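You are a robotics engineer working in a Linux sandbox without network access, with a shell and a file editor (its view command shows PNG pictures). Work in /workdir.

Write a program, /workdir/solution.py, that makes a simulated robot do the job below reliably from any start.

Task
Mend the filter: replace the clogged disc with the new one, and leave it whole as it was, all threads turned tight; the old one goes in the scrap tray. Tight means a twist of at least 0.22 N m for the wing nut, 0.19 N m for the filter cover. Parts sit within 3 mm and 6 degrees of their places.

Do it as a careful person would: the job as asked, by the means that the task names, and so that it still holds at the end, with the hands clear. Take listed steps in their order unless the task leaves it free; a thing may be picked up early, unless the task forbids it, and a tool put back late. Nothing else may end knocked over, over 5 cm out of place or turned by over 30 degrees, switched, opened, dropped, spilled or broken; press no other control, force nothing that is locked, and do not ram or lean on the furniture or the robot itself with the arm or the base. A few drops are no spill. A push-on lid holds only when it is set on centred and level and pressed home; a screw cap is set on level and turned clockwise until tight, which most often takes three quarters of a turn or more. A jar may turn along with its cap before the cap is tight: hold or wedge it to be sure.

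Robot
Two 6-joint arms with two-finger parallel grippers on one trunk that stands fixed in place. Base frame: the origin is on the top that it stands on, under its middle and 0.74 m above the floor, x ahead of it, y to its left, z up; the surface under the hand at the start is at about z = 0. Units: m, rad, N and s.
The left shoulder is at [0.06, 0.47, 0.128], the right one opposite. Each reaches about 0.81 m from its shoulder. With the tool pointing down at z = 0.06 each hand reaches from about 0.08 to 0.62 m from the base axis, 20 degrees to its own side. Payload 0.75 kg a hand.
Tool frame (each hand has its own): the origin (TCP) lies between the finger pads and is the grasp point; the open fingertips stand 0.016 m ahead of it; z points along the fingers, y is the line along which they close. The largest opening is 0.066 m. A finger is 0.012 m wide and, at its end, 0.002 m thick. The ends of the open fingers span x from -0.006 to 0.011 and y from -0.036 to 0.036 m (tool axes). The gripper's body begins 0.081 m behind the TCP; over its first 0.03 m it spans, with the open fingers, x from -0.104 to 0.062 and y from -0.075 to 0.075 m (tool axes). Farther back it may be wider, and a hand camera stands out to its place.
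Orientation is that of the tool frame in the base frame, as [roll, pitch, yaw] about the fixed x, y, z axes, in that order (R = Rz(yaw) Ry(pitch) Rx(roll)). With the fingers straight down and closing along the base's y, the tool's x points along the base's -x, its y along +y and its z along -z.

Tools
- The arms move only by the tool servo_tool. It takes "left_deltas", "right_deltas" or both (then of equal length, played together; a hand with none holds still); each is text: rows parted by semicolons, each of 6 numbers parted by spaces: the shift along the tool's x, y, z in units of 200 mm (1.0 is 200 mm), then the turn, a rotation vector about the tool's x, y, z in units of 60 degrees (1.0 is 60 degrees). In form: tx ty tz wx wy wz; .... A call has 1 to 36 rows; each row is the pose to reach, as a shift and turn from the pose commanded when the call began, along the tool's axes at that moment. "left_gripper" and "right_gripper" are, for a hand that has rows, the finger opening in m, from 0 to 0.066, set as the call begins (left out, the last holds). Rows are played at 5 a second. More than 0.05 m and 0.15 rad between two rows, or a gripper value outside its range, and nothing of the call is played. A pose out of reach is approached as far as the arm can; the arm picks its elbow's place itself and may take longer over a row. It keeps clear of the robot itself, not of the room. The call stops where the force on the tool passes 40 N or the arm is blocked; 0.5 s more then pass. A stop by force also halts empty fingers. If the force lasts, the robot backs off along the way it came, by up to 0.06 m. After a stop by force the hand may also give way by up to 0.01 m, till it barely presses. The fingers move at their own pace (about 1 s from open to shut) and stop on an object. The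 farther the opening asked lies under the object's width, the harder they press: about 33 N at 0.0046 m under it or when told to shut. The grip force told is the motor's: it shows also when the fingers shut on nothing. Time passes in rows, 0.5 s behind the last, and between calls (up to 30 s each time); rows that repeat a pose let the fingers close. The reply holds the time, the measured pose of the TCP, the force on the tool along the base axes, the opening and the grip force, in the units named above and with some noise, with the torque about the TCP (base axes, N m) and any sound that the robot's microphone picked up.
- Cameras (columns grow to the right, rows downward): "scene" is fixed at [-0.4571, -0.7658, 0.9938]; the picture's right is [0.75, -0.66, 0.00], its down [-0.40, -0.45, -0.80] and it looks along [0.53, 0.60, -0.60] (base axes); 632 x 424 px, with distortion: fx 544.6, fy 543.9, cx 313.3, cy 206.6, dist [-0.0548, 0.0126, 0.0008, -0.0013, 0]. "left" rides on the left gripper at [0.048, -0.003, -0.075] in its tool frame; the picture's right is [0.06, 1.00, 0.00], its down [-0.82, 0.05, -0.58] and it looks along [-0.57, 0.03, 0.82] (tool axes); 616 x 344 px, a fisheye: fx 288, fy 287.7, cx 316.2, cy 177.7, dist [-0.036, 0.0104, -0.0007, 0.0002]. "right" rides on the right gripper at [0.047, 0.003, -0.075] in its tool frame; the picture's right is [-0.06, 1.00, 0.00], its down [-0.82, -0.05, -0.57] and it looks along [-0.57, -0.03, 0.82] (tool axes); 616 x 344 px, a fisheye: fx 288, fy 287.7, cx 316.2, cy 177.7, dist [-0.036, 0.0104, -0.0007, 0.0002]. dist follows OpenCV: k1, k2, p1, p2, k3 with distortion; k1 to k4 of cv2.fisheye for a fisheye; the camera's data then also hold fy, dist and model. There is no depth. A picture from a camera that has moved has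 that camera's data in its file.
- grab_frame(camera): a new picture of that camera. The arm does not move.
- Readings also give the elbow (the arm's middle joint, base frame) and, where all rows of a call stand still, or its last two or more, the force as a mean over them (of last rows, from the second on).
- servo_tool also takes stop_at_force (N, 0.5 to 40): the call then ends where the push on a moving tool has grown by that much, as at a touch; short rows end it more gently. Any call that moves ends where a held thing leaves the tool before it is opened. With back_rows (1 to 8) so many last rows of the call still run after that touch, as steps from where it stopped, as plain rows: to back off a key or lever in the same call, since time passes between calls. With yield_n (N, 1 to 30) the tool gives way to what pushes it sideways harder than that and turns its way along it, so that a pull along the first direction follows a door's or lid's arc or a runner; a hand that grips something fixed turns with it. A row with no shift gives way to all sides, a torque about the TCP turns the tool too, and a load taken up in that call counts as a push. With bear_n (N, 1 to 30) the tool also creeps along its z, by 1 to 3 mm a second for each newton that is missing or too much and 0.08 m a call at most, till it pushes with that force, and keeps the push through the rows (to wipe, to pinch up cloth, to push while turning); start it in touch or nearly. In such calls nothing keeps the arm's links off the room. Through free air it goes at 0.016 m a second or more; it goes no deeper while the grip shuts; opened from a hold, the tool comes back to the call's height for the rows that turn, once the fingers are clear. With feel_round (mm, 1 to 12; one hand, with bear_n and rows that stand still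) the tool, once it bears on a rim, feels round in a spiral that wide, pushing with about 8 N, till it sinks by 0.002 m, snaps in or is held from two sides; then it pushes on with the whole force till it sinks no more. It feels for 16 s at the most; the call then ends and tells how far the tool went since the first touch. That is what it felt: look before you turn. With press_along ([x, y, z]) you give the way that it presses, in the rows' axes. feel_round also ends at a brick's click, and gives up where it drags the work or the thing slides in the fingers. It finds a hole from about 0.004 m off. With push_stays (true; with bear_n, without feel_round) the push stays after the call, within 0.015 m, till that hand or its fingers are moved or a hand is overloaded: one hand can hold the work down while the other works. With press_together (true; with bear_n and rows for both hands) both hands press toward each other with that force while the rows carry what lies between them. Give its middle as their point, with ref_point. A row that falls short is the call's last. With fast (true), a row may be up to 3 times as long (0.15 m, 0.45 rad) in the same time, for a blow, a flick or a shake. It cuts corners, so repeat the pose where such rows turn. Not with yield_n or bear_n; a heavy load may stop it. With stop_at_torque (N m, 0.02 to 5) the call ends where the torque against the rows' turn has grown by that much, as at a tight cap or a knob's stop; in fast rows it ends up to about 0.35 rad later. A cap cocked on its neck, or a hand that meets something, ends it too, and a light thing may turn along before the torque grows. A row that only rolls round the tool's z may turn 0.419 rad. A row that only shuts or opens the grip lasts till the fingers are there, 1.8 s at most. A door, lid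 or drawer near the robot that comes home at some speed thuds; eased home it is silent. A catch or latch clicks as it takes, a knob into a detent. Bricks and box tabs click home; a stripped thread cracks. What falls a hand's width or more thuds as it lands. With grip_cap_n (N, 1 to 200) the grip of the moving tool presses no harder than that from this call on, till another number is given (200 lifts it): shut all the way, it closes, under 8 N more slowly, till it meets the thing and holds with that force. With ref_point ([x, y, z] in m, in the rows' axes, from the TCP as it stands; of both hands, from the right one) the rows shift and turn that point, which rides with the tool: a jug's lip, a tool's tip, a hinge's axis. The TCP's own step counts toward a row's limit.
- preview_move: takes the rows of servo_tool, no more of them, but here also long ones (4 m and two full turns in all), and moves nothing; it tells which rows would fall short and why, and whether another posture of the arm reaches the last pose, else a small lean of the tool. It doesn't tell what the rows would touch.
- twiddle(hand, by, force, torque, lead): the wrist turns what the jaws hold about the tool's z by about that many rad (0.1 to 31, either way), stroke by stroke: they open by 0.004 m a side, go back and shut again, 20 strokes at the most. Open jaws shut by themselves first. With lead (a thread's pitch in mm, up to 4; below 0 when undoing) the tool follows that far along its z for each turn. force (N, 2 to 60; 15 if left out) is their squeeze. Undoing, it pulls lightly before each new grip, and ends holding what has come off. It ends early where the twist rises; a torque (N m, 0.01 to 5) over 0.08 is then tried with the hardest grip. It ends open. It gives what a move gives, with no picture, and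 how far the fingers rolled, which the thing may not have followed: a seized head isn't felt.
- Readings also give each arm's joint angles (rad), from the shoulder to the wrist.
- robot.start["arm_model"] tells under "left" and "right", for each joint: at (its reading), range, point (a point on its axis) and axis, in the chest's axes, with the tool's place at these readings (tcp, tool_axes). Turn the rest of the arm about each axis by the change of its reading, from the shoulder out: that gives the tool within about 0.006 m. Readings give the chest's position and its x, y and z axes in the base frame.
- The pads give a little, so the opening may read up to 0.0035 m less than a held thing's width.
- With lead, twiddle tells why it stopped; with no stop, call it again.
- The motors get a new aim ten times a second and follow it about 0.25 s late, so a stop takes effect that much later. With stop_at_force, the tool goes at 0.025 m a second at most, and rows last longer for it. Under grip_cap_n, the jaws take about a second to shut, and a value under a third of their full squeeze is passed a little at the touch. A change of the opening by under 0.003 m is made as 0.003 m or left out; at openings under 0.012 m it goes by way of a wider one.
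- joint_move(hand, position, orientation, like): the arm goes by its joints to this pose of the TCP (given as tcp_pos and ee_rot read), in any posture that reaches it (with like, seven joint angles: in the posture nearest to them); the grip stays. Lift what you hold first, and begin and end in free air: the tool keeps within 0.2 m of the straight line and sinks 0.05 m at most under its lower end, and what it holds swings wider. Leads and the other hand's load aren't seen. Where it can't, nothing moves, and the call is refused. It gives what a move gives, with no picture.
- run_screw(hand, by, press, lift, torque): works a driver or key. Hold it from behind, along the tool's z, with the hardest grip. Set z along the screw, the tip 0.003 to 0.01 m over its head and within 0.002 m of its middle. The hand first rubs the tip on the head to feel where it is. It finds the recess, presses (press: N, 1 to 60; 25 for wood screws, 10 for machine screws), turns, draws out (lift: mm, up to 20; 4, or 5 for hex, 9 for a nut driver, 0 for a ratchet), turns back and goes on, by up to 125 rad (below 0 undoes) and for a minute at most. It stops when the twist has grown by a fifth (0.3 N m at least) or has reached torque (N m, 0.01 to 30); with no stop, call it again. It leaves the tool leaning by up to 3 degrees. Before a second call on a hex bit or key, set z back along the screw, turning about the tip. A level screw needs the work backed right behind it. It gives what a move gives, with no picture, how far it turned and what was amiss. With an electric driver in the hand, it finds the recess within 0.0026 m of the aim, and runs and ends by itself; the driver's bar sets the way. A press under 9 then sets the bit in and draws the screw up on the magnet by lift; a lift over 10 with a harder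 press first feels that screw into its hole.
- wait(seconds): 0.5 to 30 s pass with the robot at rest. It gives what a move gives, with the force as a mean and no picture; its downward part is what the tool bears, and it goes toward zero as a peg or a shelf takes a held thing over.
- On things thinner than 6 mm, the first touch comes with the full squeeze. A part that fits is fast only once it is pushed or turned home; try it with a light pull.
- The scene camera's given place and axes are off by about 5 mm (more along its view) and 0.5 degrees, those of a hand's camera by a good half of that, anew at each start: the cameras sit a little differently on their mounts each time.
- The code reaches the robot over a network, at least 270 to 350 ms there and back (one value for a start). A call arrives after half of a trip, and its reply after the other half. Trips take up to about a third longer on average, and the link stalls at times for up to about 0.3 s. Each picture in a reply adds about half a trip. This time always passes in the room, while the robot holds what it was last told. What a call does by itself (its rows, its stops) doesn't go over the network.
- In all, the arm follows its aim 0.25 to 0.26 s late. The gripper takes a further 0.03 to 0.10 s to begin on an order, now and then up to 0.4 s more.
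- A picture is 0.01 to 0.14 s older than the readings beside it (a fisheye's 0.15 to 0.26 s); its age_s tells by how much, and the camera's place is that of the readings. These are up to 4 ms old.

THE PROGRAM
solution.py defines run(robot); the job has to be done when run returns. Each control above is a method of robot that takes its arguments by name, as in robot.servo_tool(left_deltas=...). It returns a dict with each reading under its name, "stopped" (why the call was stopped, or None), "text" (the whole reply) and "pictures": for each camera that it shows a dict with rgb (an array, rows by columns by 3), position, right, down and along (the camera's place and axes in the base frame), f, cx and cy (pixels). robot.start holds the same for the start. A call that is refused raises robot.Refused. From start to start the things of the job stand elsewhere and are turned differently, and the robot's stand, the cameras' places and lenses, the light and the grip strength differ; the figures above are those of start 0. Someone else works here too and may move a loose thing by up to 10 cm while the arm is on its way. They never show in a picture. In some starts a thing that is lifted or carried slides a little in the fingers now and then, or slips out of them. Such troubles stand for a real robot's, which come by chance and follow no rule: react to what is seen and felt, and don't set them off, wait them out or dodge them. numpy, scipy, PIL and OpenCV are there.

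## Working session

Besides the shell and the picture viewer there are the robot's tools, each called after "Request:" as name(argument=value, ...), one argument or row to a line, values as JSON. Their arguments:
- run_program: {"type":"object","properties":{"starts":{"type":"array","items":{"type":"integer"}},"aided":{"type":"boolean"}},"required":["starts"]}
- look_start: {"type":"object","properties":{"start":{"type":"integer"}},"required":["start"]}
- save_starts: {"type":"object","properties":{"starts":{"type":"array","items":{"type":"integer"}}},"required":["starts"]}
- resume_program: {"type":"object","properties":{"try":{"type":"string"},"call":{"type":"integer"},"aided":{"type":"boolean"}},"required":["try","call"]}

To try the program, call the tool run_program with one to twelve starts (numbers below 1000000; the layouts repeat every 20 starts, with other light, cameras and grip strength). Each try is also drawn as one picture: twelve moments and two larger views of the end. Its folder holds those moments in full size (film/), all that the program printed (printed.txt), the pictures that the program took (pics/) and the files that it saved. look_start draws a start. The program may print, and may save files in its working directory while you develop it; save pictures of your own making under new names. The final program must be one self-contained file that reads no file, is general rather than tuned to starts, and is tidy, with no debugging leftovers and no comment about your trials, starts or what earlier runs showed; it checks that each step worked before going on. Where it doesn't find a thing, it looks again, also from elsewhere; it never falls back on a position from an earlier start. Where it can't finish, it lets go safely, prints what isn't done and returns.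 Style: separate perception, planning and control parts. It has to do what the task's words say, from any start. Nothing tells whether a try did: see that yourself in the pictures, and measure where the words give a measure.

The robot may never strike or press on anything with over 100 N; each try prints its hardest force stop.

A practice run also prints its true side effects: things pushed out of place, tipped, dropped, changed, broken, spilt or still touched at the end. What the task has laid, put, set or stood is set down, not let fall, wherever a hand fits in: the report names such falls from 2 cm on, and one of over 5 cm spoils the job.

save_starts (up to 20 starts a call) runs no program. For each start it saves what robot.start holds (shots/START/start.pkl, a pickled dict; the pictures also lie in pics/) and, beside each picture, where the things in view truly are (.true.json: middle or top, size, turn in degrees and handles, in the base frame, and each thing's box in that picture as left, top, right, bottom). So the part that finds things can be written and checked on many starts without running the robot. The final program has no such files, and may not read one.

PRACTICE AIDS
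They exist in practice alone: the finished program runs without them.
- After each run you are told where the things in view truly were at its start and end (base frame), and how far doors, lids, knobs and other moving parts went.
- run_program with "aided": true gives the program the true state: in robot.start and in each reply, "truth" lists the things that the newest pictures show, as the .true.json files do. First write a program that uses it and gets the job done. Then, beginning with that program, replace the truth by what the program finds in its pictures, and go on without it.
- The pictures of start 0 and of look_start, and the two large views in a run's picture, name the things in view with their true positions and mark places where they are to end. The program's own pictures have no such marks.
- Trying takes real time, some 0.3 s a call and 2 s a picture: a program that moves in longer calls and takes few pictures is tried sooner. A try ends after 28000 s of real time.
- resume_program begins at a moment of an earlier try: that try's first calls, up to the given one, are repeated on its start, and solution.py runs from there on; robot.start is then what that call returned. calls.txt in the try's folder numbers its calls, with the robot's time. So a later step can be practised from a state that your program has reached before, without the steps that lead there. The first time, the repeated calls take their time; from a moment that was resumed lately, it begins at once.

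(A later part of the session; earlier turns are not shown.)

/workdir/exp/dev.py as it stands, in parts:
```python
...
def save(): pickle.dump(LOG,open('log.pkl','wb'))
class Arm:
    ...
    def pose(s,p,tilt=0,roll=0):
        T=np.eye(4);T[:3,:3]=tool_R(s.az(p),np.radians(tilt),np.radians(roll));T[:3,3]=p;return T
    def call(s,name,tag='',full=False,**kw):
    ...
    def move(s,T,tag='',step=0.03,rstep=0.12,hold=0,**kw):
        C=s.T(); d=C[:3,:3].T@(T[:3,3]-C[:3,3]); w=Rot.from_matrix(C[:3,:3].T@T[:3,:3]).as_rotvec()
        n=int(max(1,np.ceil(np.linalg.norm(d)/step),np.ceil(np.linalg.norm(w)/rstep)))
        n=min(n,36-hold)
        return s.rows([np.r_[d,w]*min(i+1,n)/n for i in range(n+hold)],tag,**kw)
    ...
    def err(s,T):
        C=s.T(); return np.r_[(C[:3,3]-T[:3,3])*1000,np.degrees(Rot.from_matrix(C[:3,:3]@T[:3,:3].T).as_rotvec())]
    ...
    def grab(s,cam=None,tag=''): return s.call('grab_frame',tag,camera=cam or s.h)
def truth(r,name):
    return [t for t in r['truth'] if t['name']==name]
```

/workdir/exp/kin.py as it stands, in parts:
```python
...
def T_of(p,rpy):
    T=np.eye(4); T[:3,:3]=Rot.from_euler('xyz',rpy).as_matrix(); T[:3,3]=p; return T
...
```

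Request:
run_program(
  starts=[2],
  aided=true,
)

```text
start 2: the program ran to its end; ended at 33 s after 27 calls; force stops 0; side effects: none; picture: runs/003_start2/film.png
truly, at the start (base frame, m): disc middle [0.109, 0.02, 0.007], turned -26.0 degrees; yellow disc middle [0.24, 0.05, 0.087], turned -90.0 degrees; blue disc middle [0.24, 0.05, 0.101], turned -90.0 degrees; yellow disc middle [0.24, 0.05, 0.115], turned -90.0 degrees; blue disc middle [0.24, 0.05, 0.129], turned -90.0 degrees; pressure ring middle [0.24, 0.05, 0.142], turned -90.0 degrees; wing nut middle [0.24, 0.05, 0.158], turned -90.0 degrees; filter cover middle [0.24, 0.05, 0.124], turned -90.0 degrees; clogged disc middle [0.24, 0.05, 0.073], turned -90.0 degrees; scrap tray top [0.31, -0.22, 0.004], turned -90.0 degrees; scrap tray middle [0.31, -0.22, 0.013], turned -90.0 degrees; leaflet middle [0.504, 0.003, 0.133], turned -92.0 degrees
truly, at the end (base frame, m): disc middle [0.109, 0.02, 0.007], turned -26.0 degrees; yellow disc middle [0.24, 0.05, 0.087], turned -90.0 degrees; blue disc middle [0.24, 0.05, 0.101], turned -90.0 degrees; yellow disc middle [0.24, 0.05, 0.115], turned -90.0 degrees; blue disc middle [0.24, 0.05, 0.129], turned -90.0 degrees; pressure ring middle [0.24, 0.05, 0.142], turned -90.0 degrees; wing nut middle [0.24, 0.05, 0.158], turned -90.0 degrees; filter cover middle [0.24, 0.05, 0.124], turned -90.0 degrees; clogged disc middle [0.24, 0.05, 0.073], turned -90.0 degrees; scrap tray top [0.31, -0.22, 0.004], turned -90.0 degrees; scrap tray middle [0.31, -0.22, 0.013], turned -90.0 degrees; leaflet middle [0.504, 0.003, 0.133], turned -92.0 degrees
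 a turn about the tool's z of: [2.967, -2.967]"]
[-1.5     0.4    -1.6     0.0774  0.2568 -0.2176]
8 servo_tool  t=11.1 p=[0.2425, -0.0807, 0.1945] F=[3.7, 7.5, 0.4] M=[-0.16, 0.04, 0.01] w=0.0659 g=0.1 q=[ 1.138 -0.143  1.997 -0.019  0.609  0.016] stop=None pics=[] real=2.7 ["right joints allow a turn about the tool's z of: [2.967, -2.967]"]
grab_frame taken
10 servo_tool  t=13.3 p=[0.2374, -0.0821, 0.2946] F=[1.8, 2.4, -2.6] M=[-0.23, 0.13, 0.0] w=0.0659 g=0.1 q=[ 1.138 -0.309  1.948  0.016  0.56  -0.017] stop=None pics=[] real=1.6 ["right joints allow a turn about the tool's z of: [2.967, -2.967]"]
grab_frame taken
12 servo_tool grip t=15.7 p=[0.2397, 0.0505, 0.2591] F=[-5.6, 12.1, -7.5] M=[-0.24, -0.11, 0.04] w=0.0 g=25.7 q=[ 1.166  0.382  0.939 -0.002  1.827  0.   ] stop=None pics=[] real=1.1 ["left joints allow a turn about the tool's z of: [2.967, -2.967]"]
grab_frame taken
grab_frame taken
15 servo_tool grip t=18.2 p=[0.2395, 0.0503, 0.2589] F=[-2.0, 4.6, -1.2] M=[0.15, 0.14, -0.03] w=0.03 g=0.0 q=[1.166 0.386 0.934 0.    1.833 0.   ] stop=None pics=[] real=1.8 ["left joints allow a turn about the tool's z of: [2.967, -2.967]"]
grab_frame taken
17 servo_tool grip t=20.1 p=[0.2396, 0.0503, 0.2589] F=[-2.7, 4.7, -2.7] M=[0.15, 0.14, -0.01] w=0.0459 g=0.1 q=[1.166 0.386 0.934 0.    1.833 0.   ] stop=None pics=[] real=1.2 ["left joints allow a turn about the tool's z of: [2.967, -2.967]"]
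grab_frame taken
19 servo_tool grip t=22.2 p=[0.2396, 0.0503, 0.2589] F=[-2.5, 5.5, -2.0] M=[0.12, 0.13, 0.01] w=0.0659 g=0.0 q=[1.166 0.386 0.934 0.    1.833 0.   ] stop=None pics=[] real=1.2 ["left joints allow a turn about the tool's z of: [2.967, -2.967]"]
grab_frame taken
21 servo_tool  t=25.8 p=[0.24, 0.0492, 0.2582] F=[-1.7, 4.3, -1.8] M=[-0.04, 0.03, 0.05] w=0.0659 g=0.1 q=[ 1.166  0.386  0.935  0.     1.826 -1.216] stop=None pics=[] real=1.9 ["left joints allow a turn about the tool's z of: [1.745, -4.189]"]
grab_frame taken
23 servo_tool  t=29.3 p=[0.2412, 0.0486, 0.2582] F=[1.1, -1.4, 1.1] M=[-0.06, 0.01, 0.03] w=0.0659 g=0.1 q=[ 1.164  0.386  0.935  0.     1.82  -2.445] stop=None pics=[] real=2.3 ["left joints allow a turn about the tool's z of: [0.524, -5.411]"]
grab_frame taken
25 servo_tool  t=32.1 p=[0.2432, -0.0451, 0.137] F=[0.1, 0.9, 3.6] M=[-0.24, 0.08, -0.02] w=0.0659 g=0.1 q=[ 1.166 -0.009  2.182 -0.091  0.054  0.091] stop=None pics=[] real=2.1 ["right joints allow a turn about the tool's z of: [3.316, -3.491]"]
grab_frame taken
grab_frame taken
```

```bash
cd /workdir && head -60 runs/003_start2/printed.txt | cut -c1-300; ls runs/003_start2/pics runs/003_start2/film; cat > exp/mont.py <<'EOF'
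import sys,glob
from PIL import Image, ImageDraw
def mont(files,out,cols=3,scale=1.0,crop=None):
    ims=[Image.open(f).convert('RGB') for f in files]
    if crop: ims=[i.crop(crop) for i in ims]
    w=int(max(i.width for i in ims)*scale);h=int(max(i.height for i in ims)*scale)
    M=Image.new('RGB',(w*cols,h*((len(ims)+cols-1)//cols)))
    for k,(i,f) in enumerate(zip(ims,files)):
        i=i.resize((int(i.width*scale),int(i.height*scale)),Image.LANCZOS); ImageDraw.Draw(i).text((3,3),f.split('/')[-1],fill=(0,255,0))
        M.paste(i,((k%cols)*w,(k//cols)*h))
    M.save(out)
if __name__=='__main__':
    import argparse
    a=argparse.ArgumentParser(); a.add_argument('files',nargs='+'); a.add_argument('-o',default='/workdir/tmp/m.png'); a.add_argument('-c',type=int,default=3); a.add_argument('-s',type=float,default=1); a.add_argument('--crop')
    a=a.parse_args(); mont(a.files,a.o,a.c,a.s,tuple(map(int,a.crop.split(','))) if a.crop else None)
EOF
python3 exp/mont.py runs/003_start2/pics/0[0-9][1-9]*.png runs/003_start2/pics/0[1-9]0*.png
```

```text
1 servo_tool  t=2.7 p=[0.2405, 0.0512, 0.2636] F=[2.9, -4.7, 6.3] M=[0.22, 0.13, 0.01] w=0.0659 g=0.0 q=[ 1.166  0.377  0.93  -0.003  1.831  0.009] stop=None pics=[] real=3.1 ["left joints allow a turn about the tool's z of: [2.967, -2.967]"]
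[ 0.5     1.2     3.6    -0.1807 -0.303   0.5848]
t: 3.8
left_tcp_pos: [0.2405, 0.051, 0.2635]
left_ee_rot: [3.138, 0.005, 1.984]
left_ft_force: [3.1, -5.9, 5.0]
left_mean force: [2.43, -5.09, 5.8]
left_moment: [0.24, 0.07, 0.02]
left_grip_width: 0.0659
left_grasp_force: 0.1
left_joint angles: [1.166, 0.377, 0.0, 0.93, -0.003, 1.831, 0.007]
left_elbow: [0.1247, 0.3181, 0.385]
right_tcp_pos: [0.3055, -0.1797, 0.3182]
right_ee_rot: [-3.133, -0.009, 3.142]
right_ft_force: [-2.6, -1.4, -4.1]
right_mean force: [-2.36, -2.2, -3.21]
right_moment: [0.14, -0.17, -0.04]
right_grip_width: 0.0659
right_grasp_force: 0.0
right_joint angles: [0.869, 0.138, 0.0, 1.091, 0.0, 1.927, 0.867]
right_elbow: [0.1251, -0.394, 0.4171]
left joints allow a turn about the tool's z of: [2.967, -2.967]
chest position: [-0.0001, 0.0001, 0.1279]
chest axes: [[1.0, 0.0, 0.0], [0.0, 1.0, 0.0], [0.0, 0.0, 1.0]]
taken
left hand would fall short: row 1 (row 1: joint 5 at its end (1 is at the shoulder); short by 0.337 m and 0.0 rad; no clear posture reaches the last pose from here)
5 servo_tool  t=5.7 p=[0.24, 0.0498, 0.2621] F=[1.2, -3.9, 5.3] M=[0.23, 0.05, 0.03] w=0.0659 g=0.1 q=[ 1.168  0.377  0.935 -0.002  1.824 -0.003] stop=None pics=[] real=0.8 ["left joints allow a turn about the tool's z of: [2.967, -2.967]"]
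[ 0.     -0.2     2.1    -0.3331 -0.2413 -0.2176]
6 servo_tool  t=6.8 p=[0.2383, 0.05, 0.2584] F=[1.6, -4.9, 5.4] M=[0.23, 0.02, -0.04] w=0.0659 g=0.1 q=[ 1.168  0.377  0.948  0.003  1.819 -0.003] stop=None pics=[] real=1.2 ["left joints allow a turn about the tool's z of: [2.967, -2.967]"]
[-1.7     0.     -1.6    -0.0279  0.2118 -0.2751]
7 servo_tool  t=7.8 p=[0.2385, 0.0504, 0.2584] F=[-6.3, 11.7, -7.6] M=[-0.2, -0.14, 0.06] w=0.0659 g=0.0 q=[ 1.166  0.377  0.948  0.003  1.82  -0.003] stop=None pics=[] real=0.9 ["left joints allow a turn about the tool's z of: [2.967, -2.967]"]
[-1.5     0.4    -1.6     0.0774  0.2568 -0.2176]
8 servo_tool  t=11.1 p=[0.2425, -0.0807, 0.1945] F=[3.7, 7.5, 0.4] M=[-0.16, 0.04, 0.01] w=0.0659 g=0.1 q=[ 1.138 -0.143  1.997 -0.019  0.609  0.016] stop=None pics=[] real=2.7 ["right joints allow a turn about the tool's z of: [2.967, -2.967]"]
grab_frame taken
10 servo_tool  t=13.3 p=[0.2374, -0.0821, 0.2946] F=[1.8, 2.4, -2.6] M=[-0.23, 0.13, 0.0] w=0.0659 g=0.1 q=[ 1.138 -0.309  1.948  0.016  0.56  -0.017] stop=None pics=[] real=1.6 ["right joints allow a turn about the tool's z of: [2.967, -2.967]"]
grab_frame taken
12 servo_tool grip t=15.7 p=[0.2397, 0.0505, 0.2591] F=[-5.6, 12.1, -7.5] M=[-0.24, -0.11, 0.04] w=0.0 g=25.7 q=[ 1.166  0.382  0.939 -0.002  1.827  0.   ] stop=None pics=[] real=1.1 ["left joints allow a turn about the tool's z of: [2.967, -2.967]"]
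grab_frame taken
grab_frame taken
15 servo_tool grip t=18.2 p=[0.2395, 0.0503, 0.2589] F=[-2.0, 4.6, -1.2] M=[0.15, 0.14, -0.03] w=0.03 g=0.0 q=[1.166 0.386 0.934 0.    1.833 0.   ] stop=None pics=[] real=1.8 ["left joints allow a turn about the tool's z of: [2.967, -2.967]"]
grab_frame taken
17 servo_tool grip t=20.1 p=[0.2396, 0.0503, 0.2589] F=[-2.7, 4.7, -2.7] M=[0.15, 0.14, -0.01] w=0.0459 g=0.1 q=[1.166 0.386 0.934 0.    1.833 0.   ] stop=None pics=[] real=1.2 ["left joints allow a turn about the tool's z of: [2.967, -2.967]"]
grab_frame taken
19 servo_tool grip t=22.2 p=[0.2396, 0.0503, 0.2589] F=[-2.5, 5.5, -2.0] M=[0.12, 0.13, 0.01] w=0.0659 g=0.0 q=[1.166 0.386 0.934 0.    1.833 0.   ] stop=None pics=[] real=1.2 ["left joints allow a turn about the tool's z of: [2.967, -2.967]"]
grab_frame taken
21 servo_tool  t=25.8 p=[0.24, 0.0492, 0.2582] F=[-1.7, 4.3, -1.8] M=[-0.04, 0.03, 0.05] w=0.0659 g=0.1 q=[ 1.166  0.386  0.935  0.     1.826 -1.216] stop=None pics=[] real=1.9 ["left joints allow a turn about the tool's z of: [1.745, -4.189]"]
grab_frame taken
23 servo_tool  t=29.3 p=[0.2412, 0.0486, 0.2582] F=[1.1, -1.4, 1.1] M=[-0.06, 0.01, 0.03] w=0.0659 g=0.1 q=[ 1.164  0.386  0.935  0.     1.82  -2.445] stop=None pics=[] real=2.3 ["left joints allow a turn about the tool's z of: [0.524, -5.411]"]
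grab_frame taken
25 servo_tool  t=32.1 p=[0.2432, -0.0451, 0.137] F=[0.1, 0.9, 3.6] M=[-0.24, 0.08, -0.02] w=0.0659 g=0.1 q=[ 1.166 -0.009  2.182 -0.091  0.054  0.091] stop=None pics=[] real=2.1 ["right joints allow a turn about the tool's z of: [3.316, -3.491]"]
grab_frame taken
grab_frame taken
runs/003_start2/film:
00_0s.png
01_6s.png
02_6s.png
03_11s.png
04_17s.png
05_17s.png
06_22s.png
07_22s.png
08_29s.png
09_33s.png
10_33s.png
11_33s.png

runs/003_start2/pics:
000_left.json
000_left.png
000_right.json
000_right.png
000_scene.json
000_scene.png
003_left.json
003_left.png
011_right.json
011_right.png
013_right.json
013_right.png
015_left.json
015_left.png
016_right.json
016_right.png
019_left.json
019_left.png
021_left.json
021_left.png
024_left.json
024_left.png
026_right.json
026_right.png
029_right.json
029_right.png
031_right.json
031_right.png
032_scene.json
032_scene.pngTraceback (most recent call last):
  File "/workdir/exp/mont.py", line 15, in <module>
    a=a.parse_args(); mont(a.files,a.o,a.c,a.s,tuple(map(int,a.crop.split(','))) if a.crop else None)
                      ~~~~^^^^^^^^^^^^^^^^^^^^^^^^^^^^^^^^^^^^^^^^^^^^^^^^^^^^^^^^^^^^^^^^^^^^^^^^^^^
  File "/workdir/exp/mont.py", line 4, in mont
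    ims=[Image.open(f).convert('RGB') for f in files]
         ~~~~~~~~~~^^^
    fp = builtins.open(filename, "rb")
FileNotFoundError: [Errno 2] No such file or directory: 'runs/003_start2/pics/0[1-9]0*.png'
```

View /workdir/tmp/m.png

```text
The path /workdir/tmp/m.png does not exist. Please provide a valid path.
```

```bash
cd /workdir && python3 exp/mont.py $(ls runs/003_start2/pics/*.png | grep -v /000_)
```

```text
(no output)
```

View /workdir/tmp/m.png

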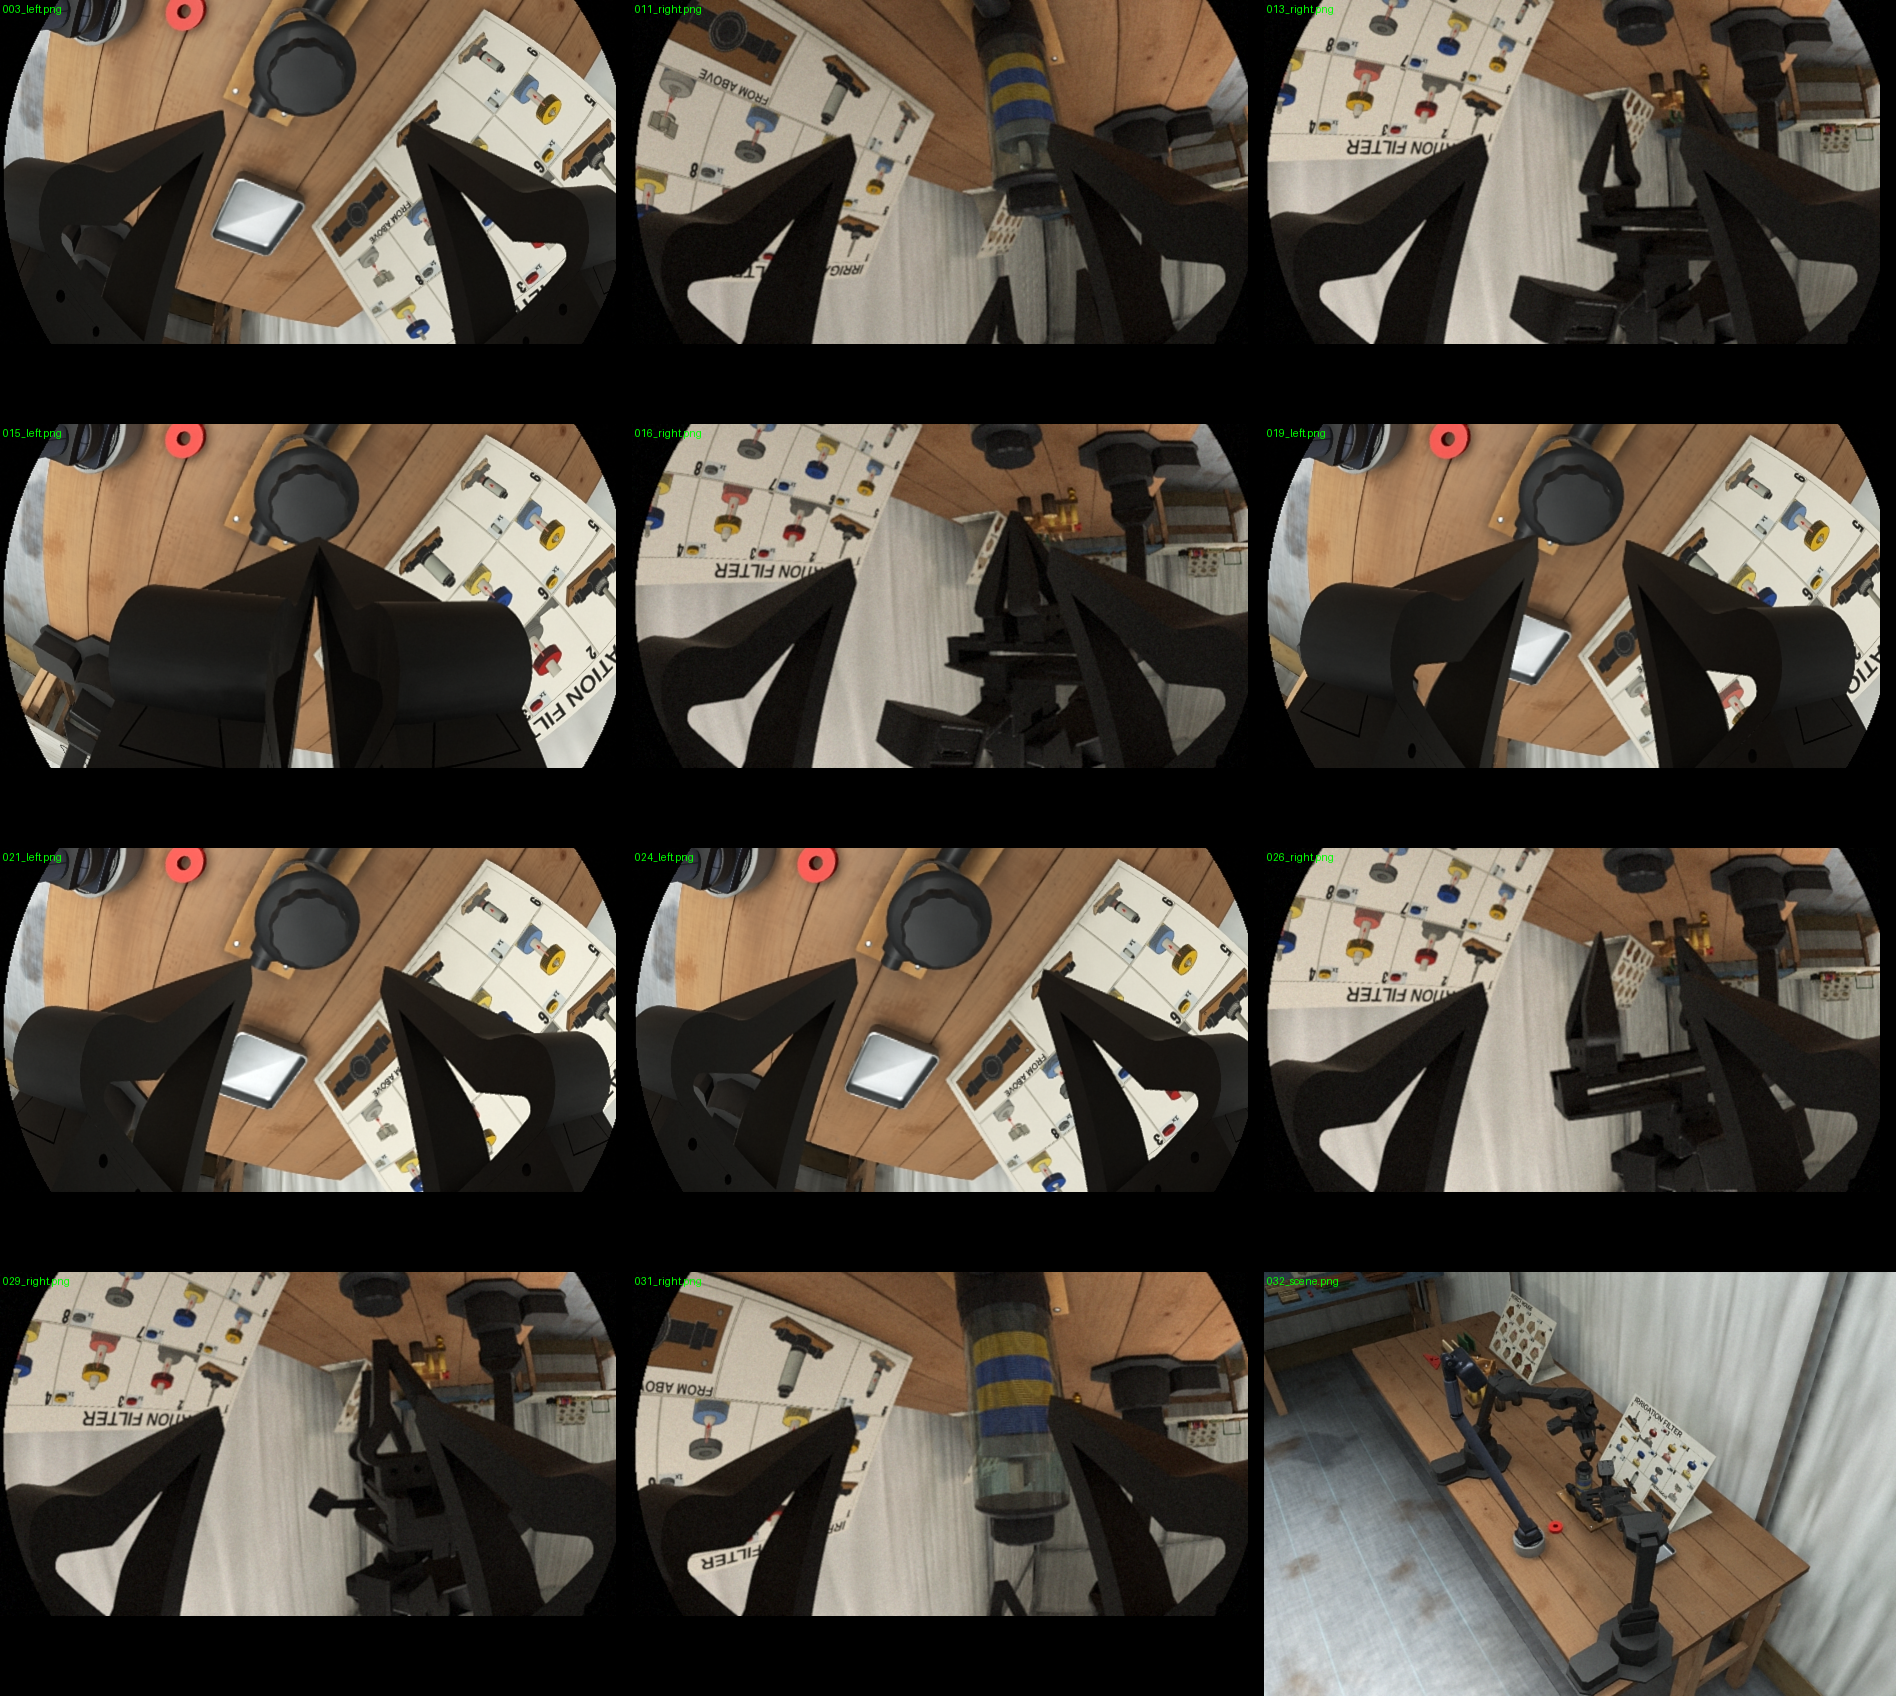

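```bash
cd /workdir && cat > exp/cam.py <<'EOF'
import numpy as np, cv2, pickle, json
from scipy.spatial.transform import Rotation as Rot
class Cam:
    def __init__(s,p):
        s.rgb=p.get('rgb'); s.pos=np.array(p['position'],float)
        s.R=Rot.from_matrix(np.array([p['right'],p['down'],p['along']]).T).as_matrix()
        s.fx,s.fy,s.cx,s.cy=p['f'],p['fy'],p['cx'],p['cy']; s.d=np.array(p['dist'],float); s.fish=p['model']=='fisheye'
    def copy(s,R=None,pos=None):
        import copy; c=copy.copy(s)
        if R is not None: c.R=R
        if pos is not None: c.pos=pos
        return c
    def pc(s,X):
        X=np.asarray(X,float)
        if s.fish:
            r=np.hypot(X[...,0],X[...,1])+1e-12; th=np.arctan2(r,X[...,2]); t2=th*th; k=s.d
            f=th*(1+t2*(k[0]+t2*(k[1]+t2*(k[2]+t2*k[3]))))/r
            x,y=X[...,0]*f,X[...,1]*f
        else:
            a,b=X[...,0]/X[...,2],X[...,1]/X[...,2]; r2=a*a+b*b; k=s.d
            g=1+r2*(k[0]+r2*(k[1]+r2*k[4]))
            x=a*g+2*k[2]*a*b+k[3]*(r2+2*a*a); y=b*g+k[2]*(r2+2*b*b)+2*k[3]*a*b
        return np.stack([s.fx*x+s.cx,s.fy*y+s.cy],-1)
    def project(s,P): return s.pc((np.asarray(P,float)-s.pos)@s.R)
    def rc(s,uv):
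        uv=np.asarray(uv,float); x=(uv[...,0]-s.cx)/s.fx; y=(uv[...,1]-s.cy)/s.fy; k=s.d
        if s.fish:
            rd=np.hypot(x,y)+1e-12; th=rd.copy()
            for _ in range(8):
                t2=th*th; th=rd/(1+t2*(k[0]+t2*(k[1]+t2*(k[2]+t2*k[3]))))
            return np.stack([np.sin(th)*x/rd,np.sin(th)*y/rd,np.cos(th)],-1)
        a,b=x.copy(),y.copy()
        for _ in range(8):
            r2=a*a+b*b; g=1+r2*(k[0]+r2*(k[1]+r2*k[4]))
            a,b=(x-2*k[2]*a*b-k[3]*(r2+2*a*a))/g,(y-k[2]*(r2+2*b*b)-2*k[3]*a*b)/g
        v=np.stack([a,b,np.ones_like(a)],-1); return v/np.linalg.norm(v,axis=-1,keepdims=True)
    def rays(s,uv): return s.rc(uv)@s.R.T
    def on_plane(s,uv,z=0):
        d=s.rays(uv); return s.pos+d*((z-s.pos[2])/d[...,2:3])
def circle(c,r,n=72):
    a=np.linspace(0,2*np.pi,n,endpoint=False); return np.array(c)+r*np.stack([np.cos(a),np.sin(a),0*a],-1)
def draw(cam,curves,scale=3,crop=None,gamma=0.7,closed=True):
    im=(255*(cam.rgb/255.)**gamma).astype(np.uint8)
    x0,y0,x1,y1=crop or (0,0,im.shape[1],im.shape[0])
    im=cv2.resize(im[y0:y1,x0:x1],None,fx=scale,fy=scale,interpolation=cv2.INTER_CUBIC)
    for i,c in enumerate(curves):
        c=np.asarray(c); uv=cam.project(c) if c.shape[-1]==3 else c
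        uv=(uv-[x0,y0]+0.5)*scale-0.5
        col=[(0,255,0),(255,0,255),(0,255,255),(255,255,0)][i%4]
        for p in uv.reshape(-1,2):
            if np.isfinite(p).all() and np.abs(p).max()<1e4: cv2.circle(im,tuple(np.round(p*16).astype(int)),12,col,-1,cv2.LINE_AA,4)
    return im
def wr(f,im): cv2.imwrite(f,im[...,::-1] if im.ndim==3 else im)
def pics(run):
    import glob
    L=pickle.load(open(glob.glob(f'/workdir/runs/{run}*/log.pkl')[0],'rb')); out=[]; last=None
    for i,(tag,h,kw,r) in enumerate(L):
        if 'left_tcp_pos' in r: last=r
        for n,p in r.get('pictures',{}).items():
            c=Cam(p); c.name=n; c.read=last; c.tag=tag; c.i=i+1; c.truth=r.get('truth'); out.append(c)
    return out
EOF
python3 -c "
import sys; sys.path.insert(0,'exp')
from cam import *
from kin import *
np.set_printoptions(precision=4,suppress=True)
P=pics('003')
L=pickle.load(open('runs/003_start2/log.pkl','rb'))
print(L[2][3].keys(), L[2][3]['pictures']['left'].keys())
for c in P:
    if c.name!='scene':
        T=T_of(c.read[c.name+'_tcp_pos'],c.read[c.name+'_ee_rot'])
        print(c.i,c.name,T[:3,:3].T@(c.pos-T[:3,3]),np.degrees(Rot.from_matrix(T[:3,:3].T@c.R).as_rotvec()))
cur=[circle([.24,.05,.198],.02),circle([.24,.05,.18],.03),circle([.24,.05,.05],.03),circle([.109,.02,.014],.023)]
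wr('tmp/m.png',np.vstack([draw(P[0],cur,2),draw(P[-2],cur,2)]))
"

```

```text
dict_keys(['stopped', 'text', 'taken', 'truth', 'pictures']) dict_keys(['position', 'right', 'down', 'along', 'f', 'cx', 'cy', 'fy', 'dist', 'model', 'age_s', 'rgb'])
3 left [ 0.0483 -0.002  -0.0739] [-28.0822 -26.4384  83.6181]
9 right [ 0.0499  0.0043 -0.0737] [-27.1177 -28.3712  90.2279]
11 right [ 0.0485  0.0038 -0.0753] [-27.0632 -28.8321  90.0632]
13 left [ 0.0482 -0.0017 -0.0736] [-28.0507 -26.4382  83.6177]
14 right [ 0.0493  0.0039 -0.0746] [-26.8351 -28.6209  90.2062]
16 left [ 0.0481 -0.0018 -0.0737] [-28.0888 -26.4641  83.5673]
18 left [ 0.0482 -0.0019 -0.0737] [-28.099  -26.4547  83.5694]
20 left [ 0.0482 -0.0019 -0.0737] [-28.1101 -26.4488  83.5693]
22 right [ 0.0493  0.0039 -0.0745] [-26.8443 -28.629   90.2066]
24 right [ 0.0493  0.0039 -0.0745] [-26.8443 -28.629   90.2066]
26 right [ 0.0495  0.0041 -0.0739] [-27.0174 -28.5256  90.2362]
```

View /workdir/tmp/m.png

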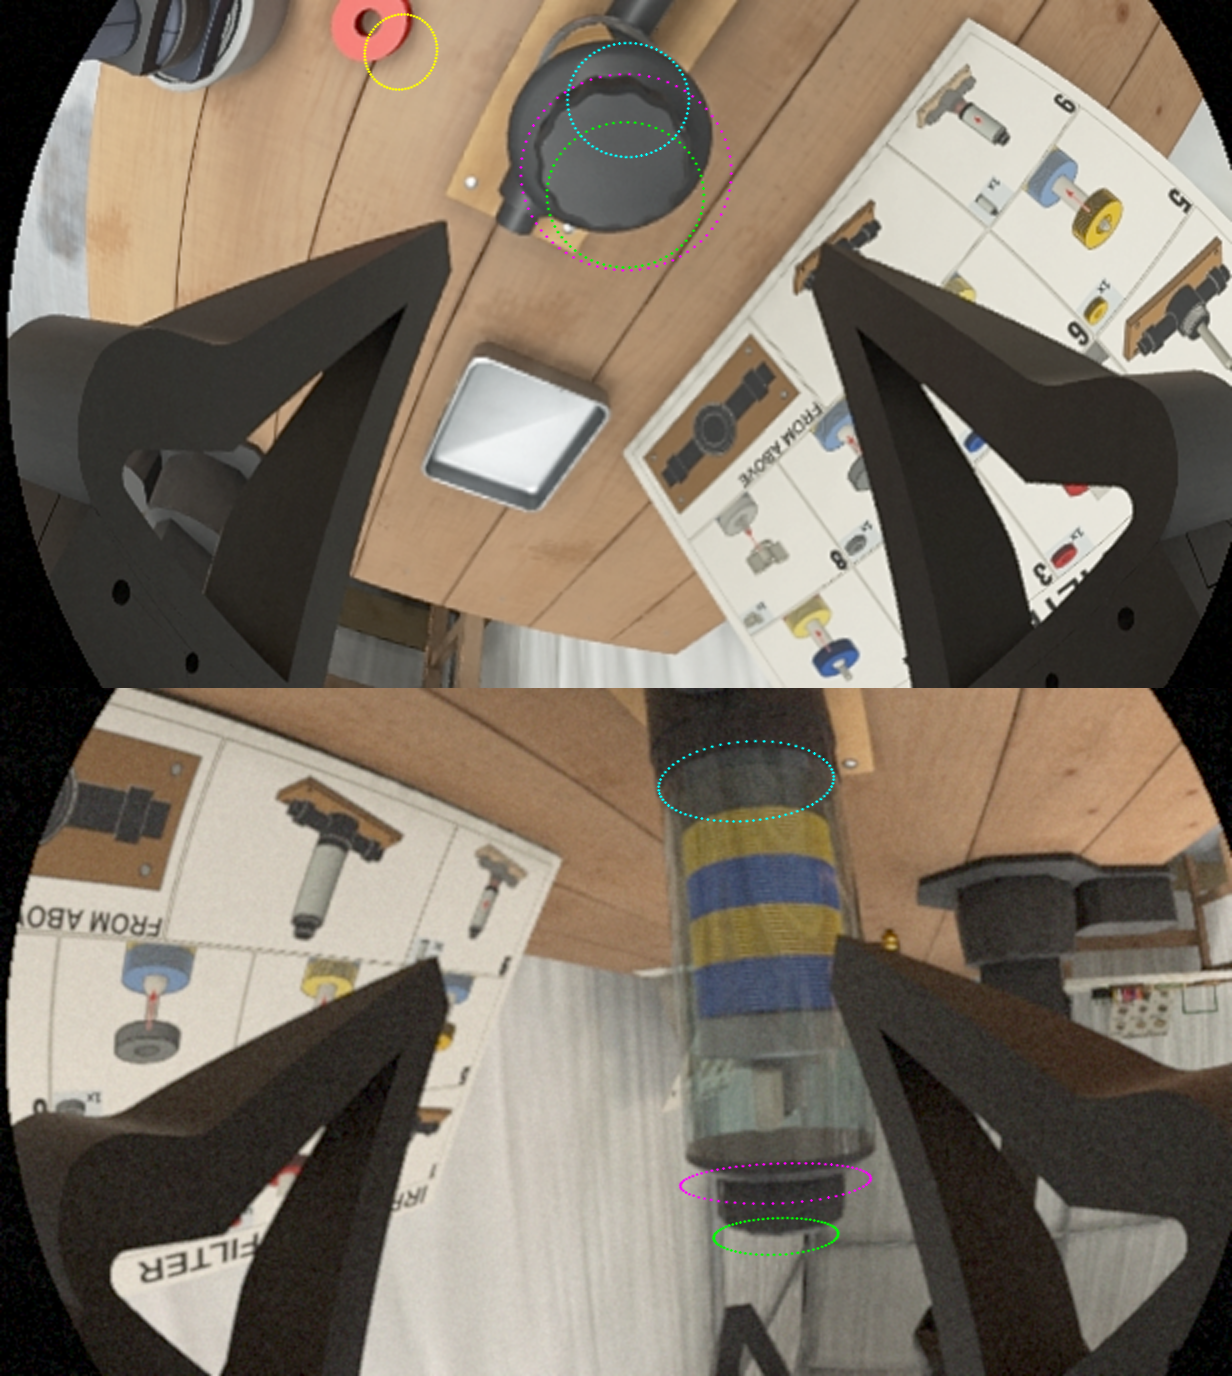

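```bash
cd /workdir && cat > solution.py <<'EOF'
import sys; sys.path.insert(0,'/workdir/exp')
from dev import *
def run(robot):
  try:
    L=Arm(robot,'left'); R=Arm(robot,'right')
    f=np.array(truth(robot.start,'filter cover')[0]['centre']); f[2]=0
    R.move(R.pose([0.2,-0.33,0.3])); 
    def go(A,p,tilt=0,roll=0):
        T=A.pose(np.array(p),tilt,roll); 
        for i in range(3):
            A.move(T,step=0.04,rstep=0.14)
            e=A.err(T)
            if np.abs(e).max()<10: break
        r=A.call('wait',seconds=0.6); A.grab(); print(A.err(T))
    L.last=R.last
    go(L,[0.2,0.25,0.3])
    go(L,f+[0,0.05,0.26],0,0)
    for r in [50,100,150,75,0,-50,-100,-150,-75]:
        go(L,f+[0,0.04,0.25],0,r)
    go(L,f+[0,0.0,0.26],20,0)
    go(L,f+[0,0.0,0.33],30,0)
    go(L,f+[-0.05,0.1,0.25],-10,0)
    go(L,[0.15,0.2,0.22],0,0)
    go(L,[0.15,0.2,0.12],0,0)
    go(L,[0.15,0.2,0.06],0,0)
    go(L,[0.15,0.2,0.08],30,0)
    go(L,[0.22,0.3,0.15],0,-40)
    go(L,[0.2,0.28,0.2],0,60)
    go(L,[0.17,0.25,0.25],25,150)
    go(L,[0.17,0.25,0.25],0,100)
    go(L,[0.2,0.33,0.3],0,0)
    R.last=L.last
    go(R,[0.2,-0.25,0.28])
    go(R,[0.2,-0.15,0.26],0,-50)
    go(R,[0.2,-0.15,0.26],0,50)
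    go(R,[0.2,-0.15,0.26],0,120)
    go(R,[0.15,-0.15,0.15],0,0)
    go(R,[0.15,-0.15,0.12],25,0)
    go(R,[0.2,-0.1,0.25],25,0)
    go(R,[0.22,-0.3,0.12],0,0)
    R.grab('scene')
  finally: save()
EOF
```

```text
(no output)
```

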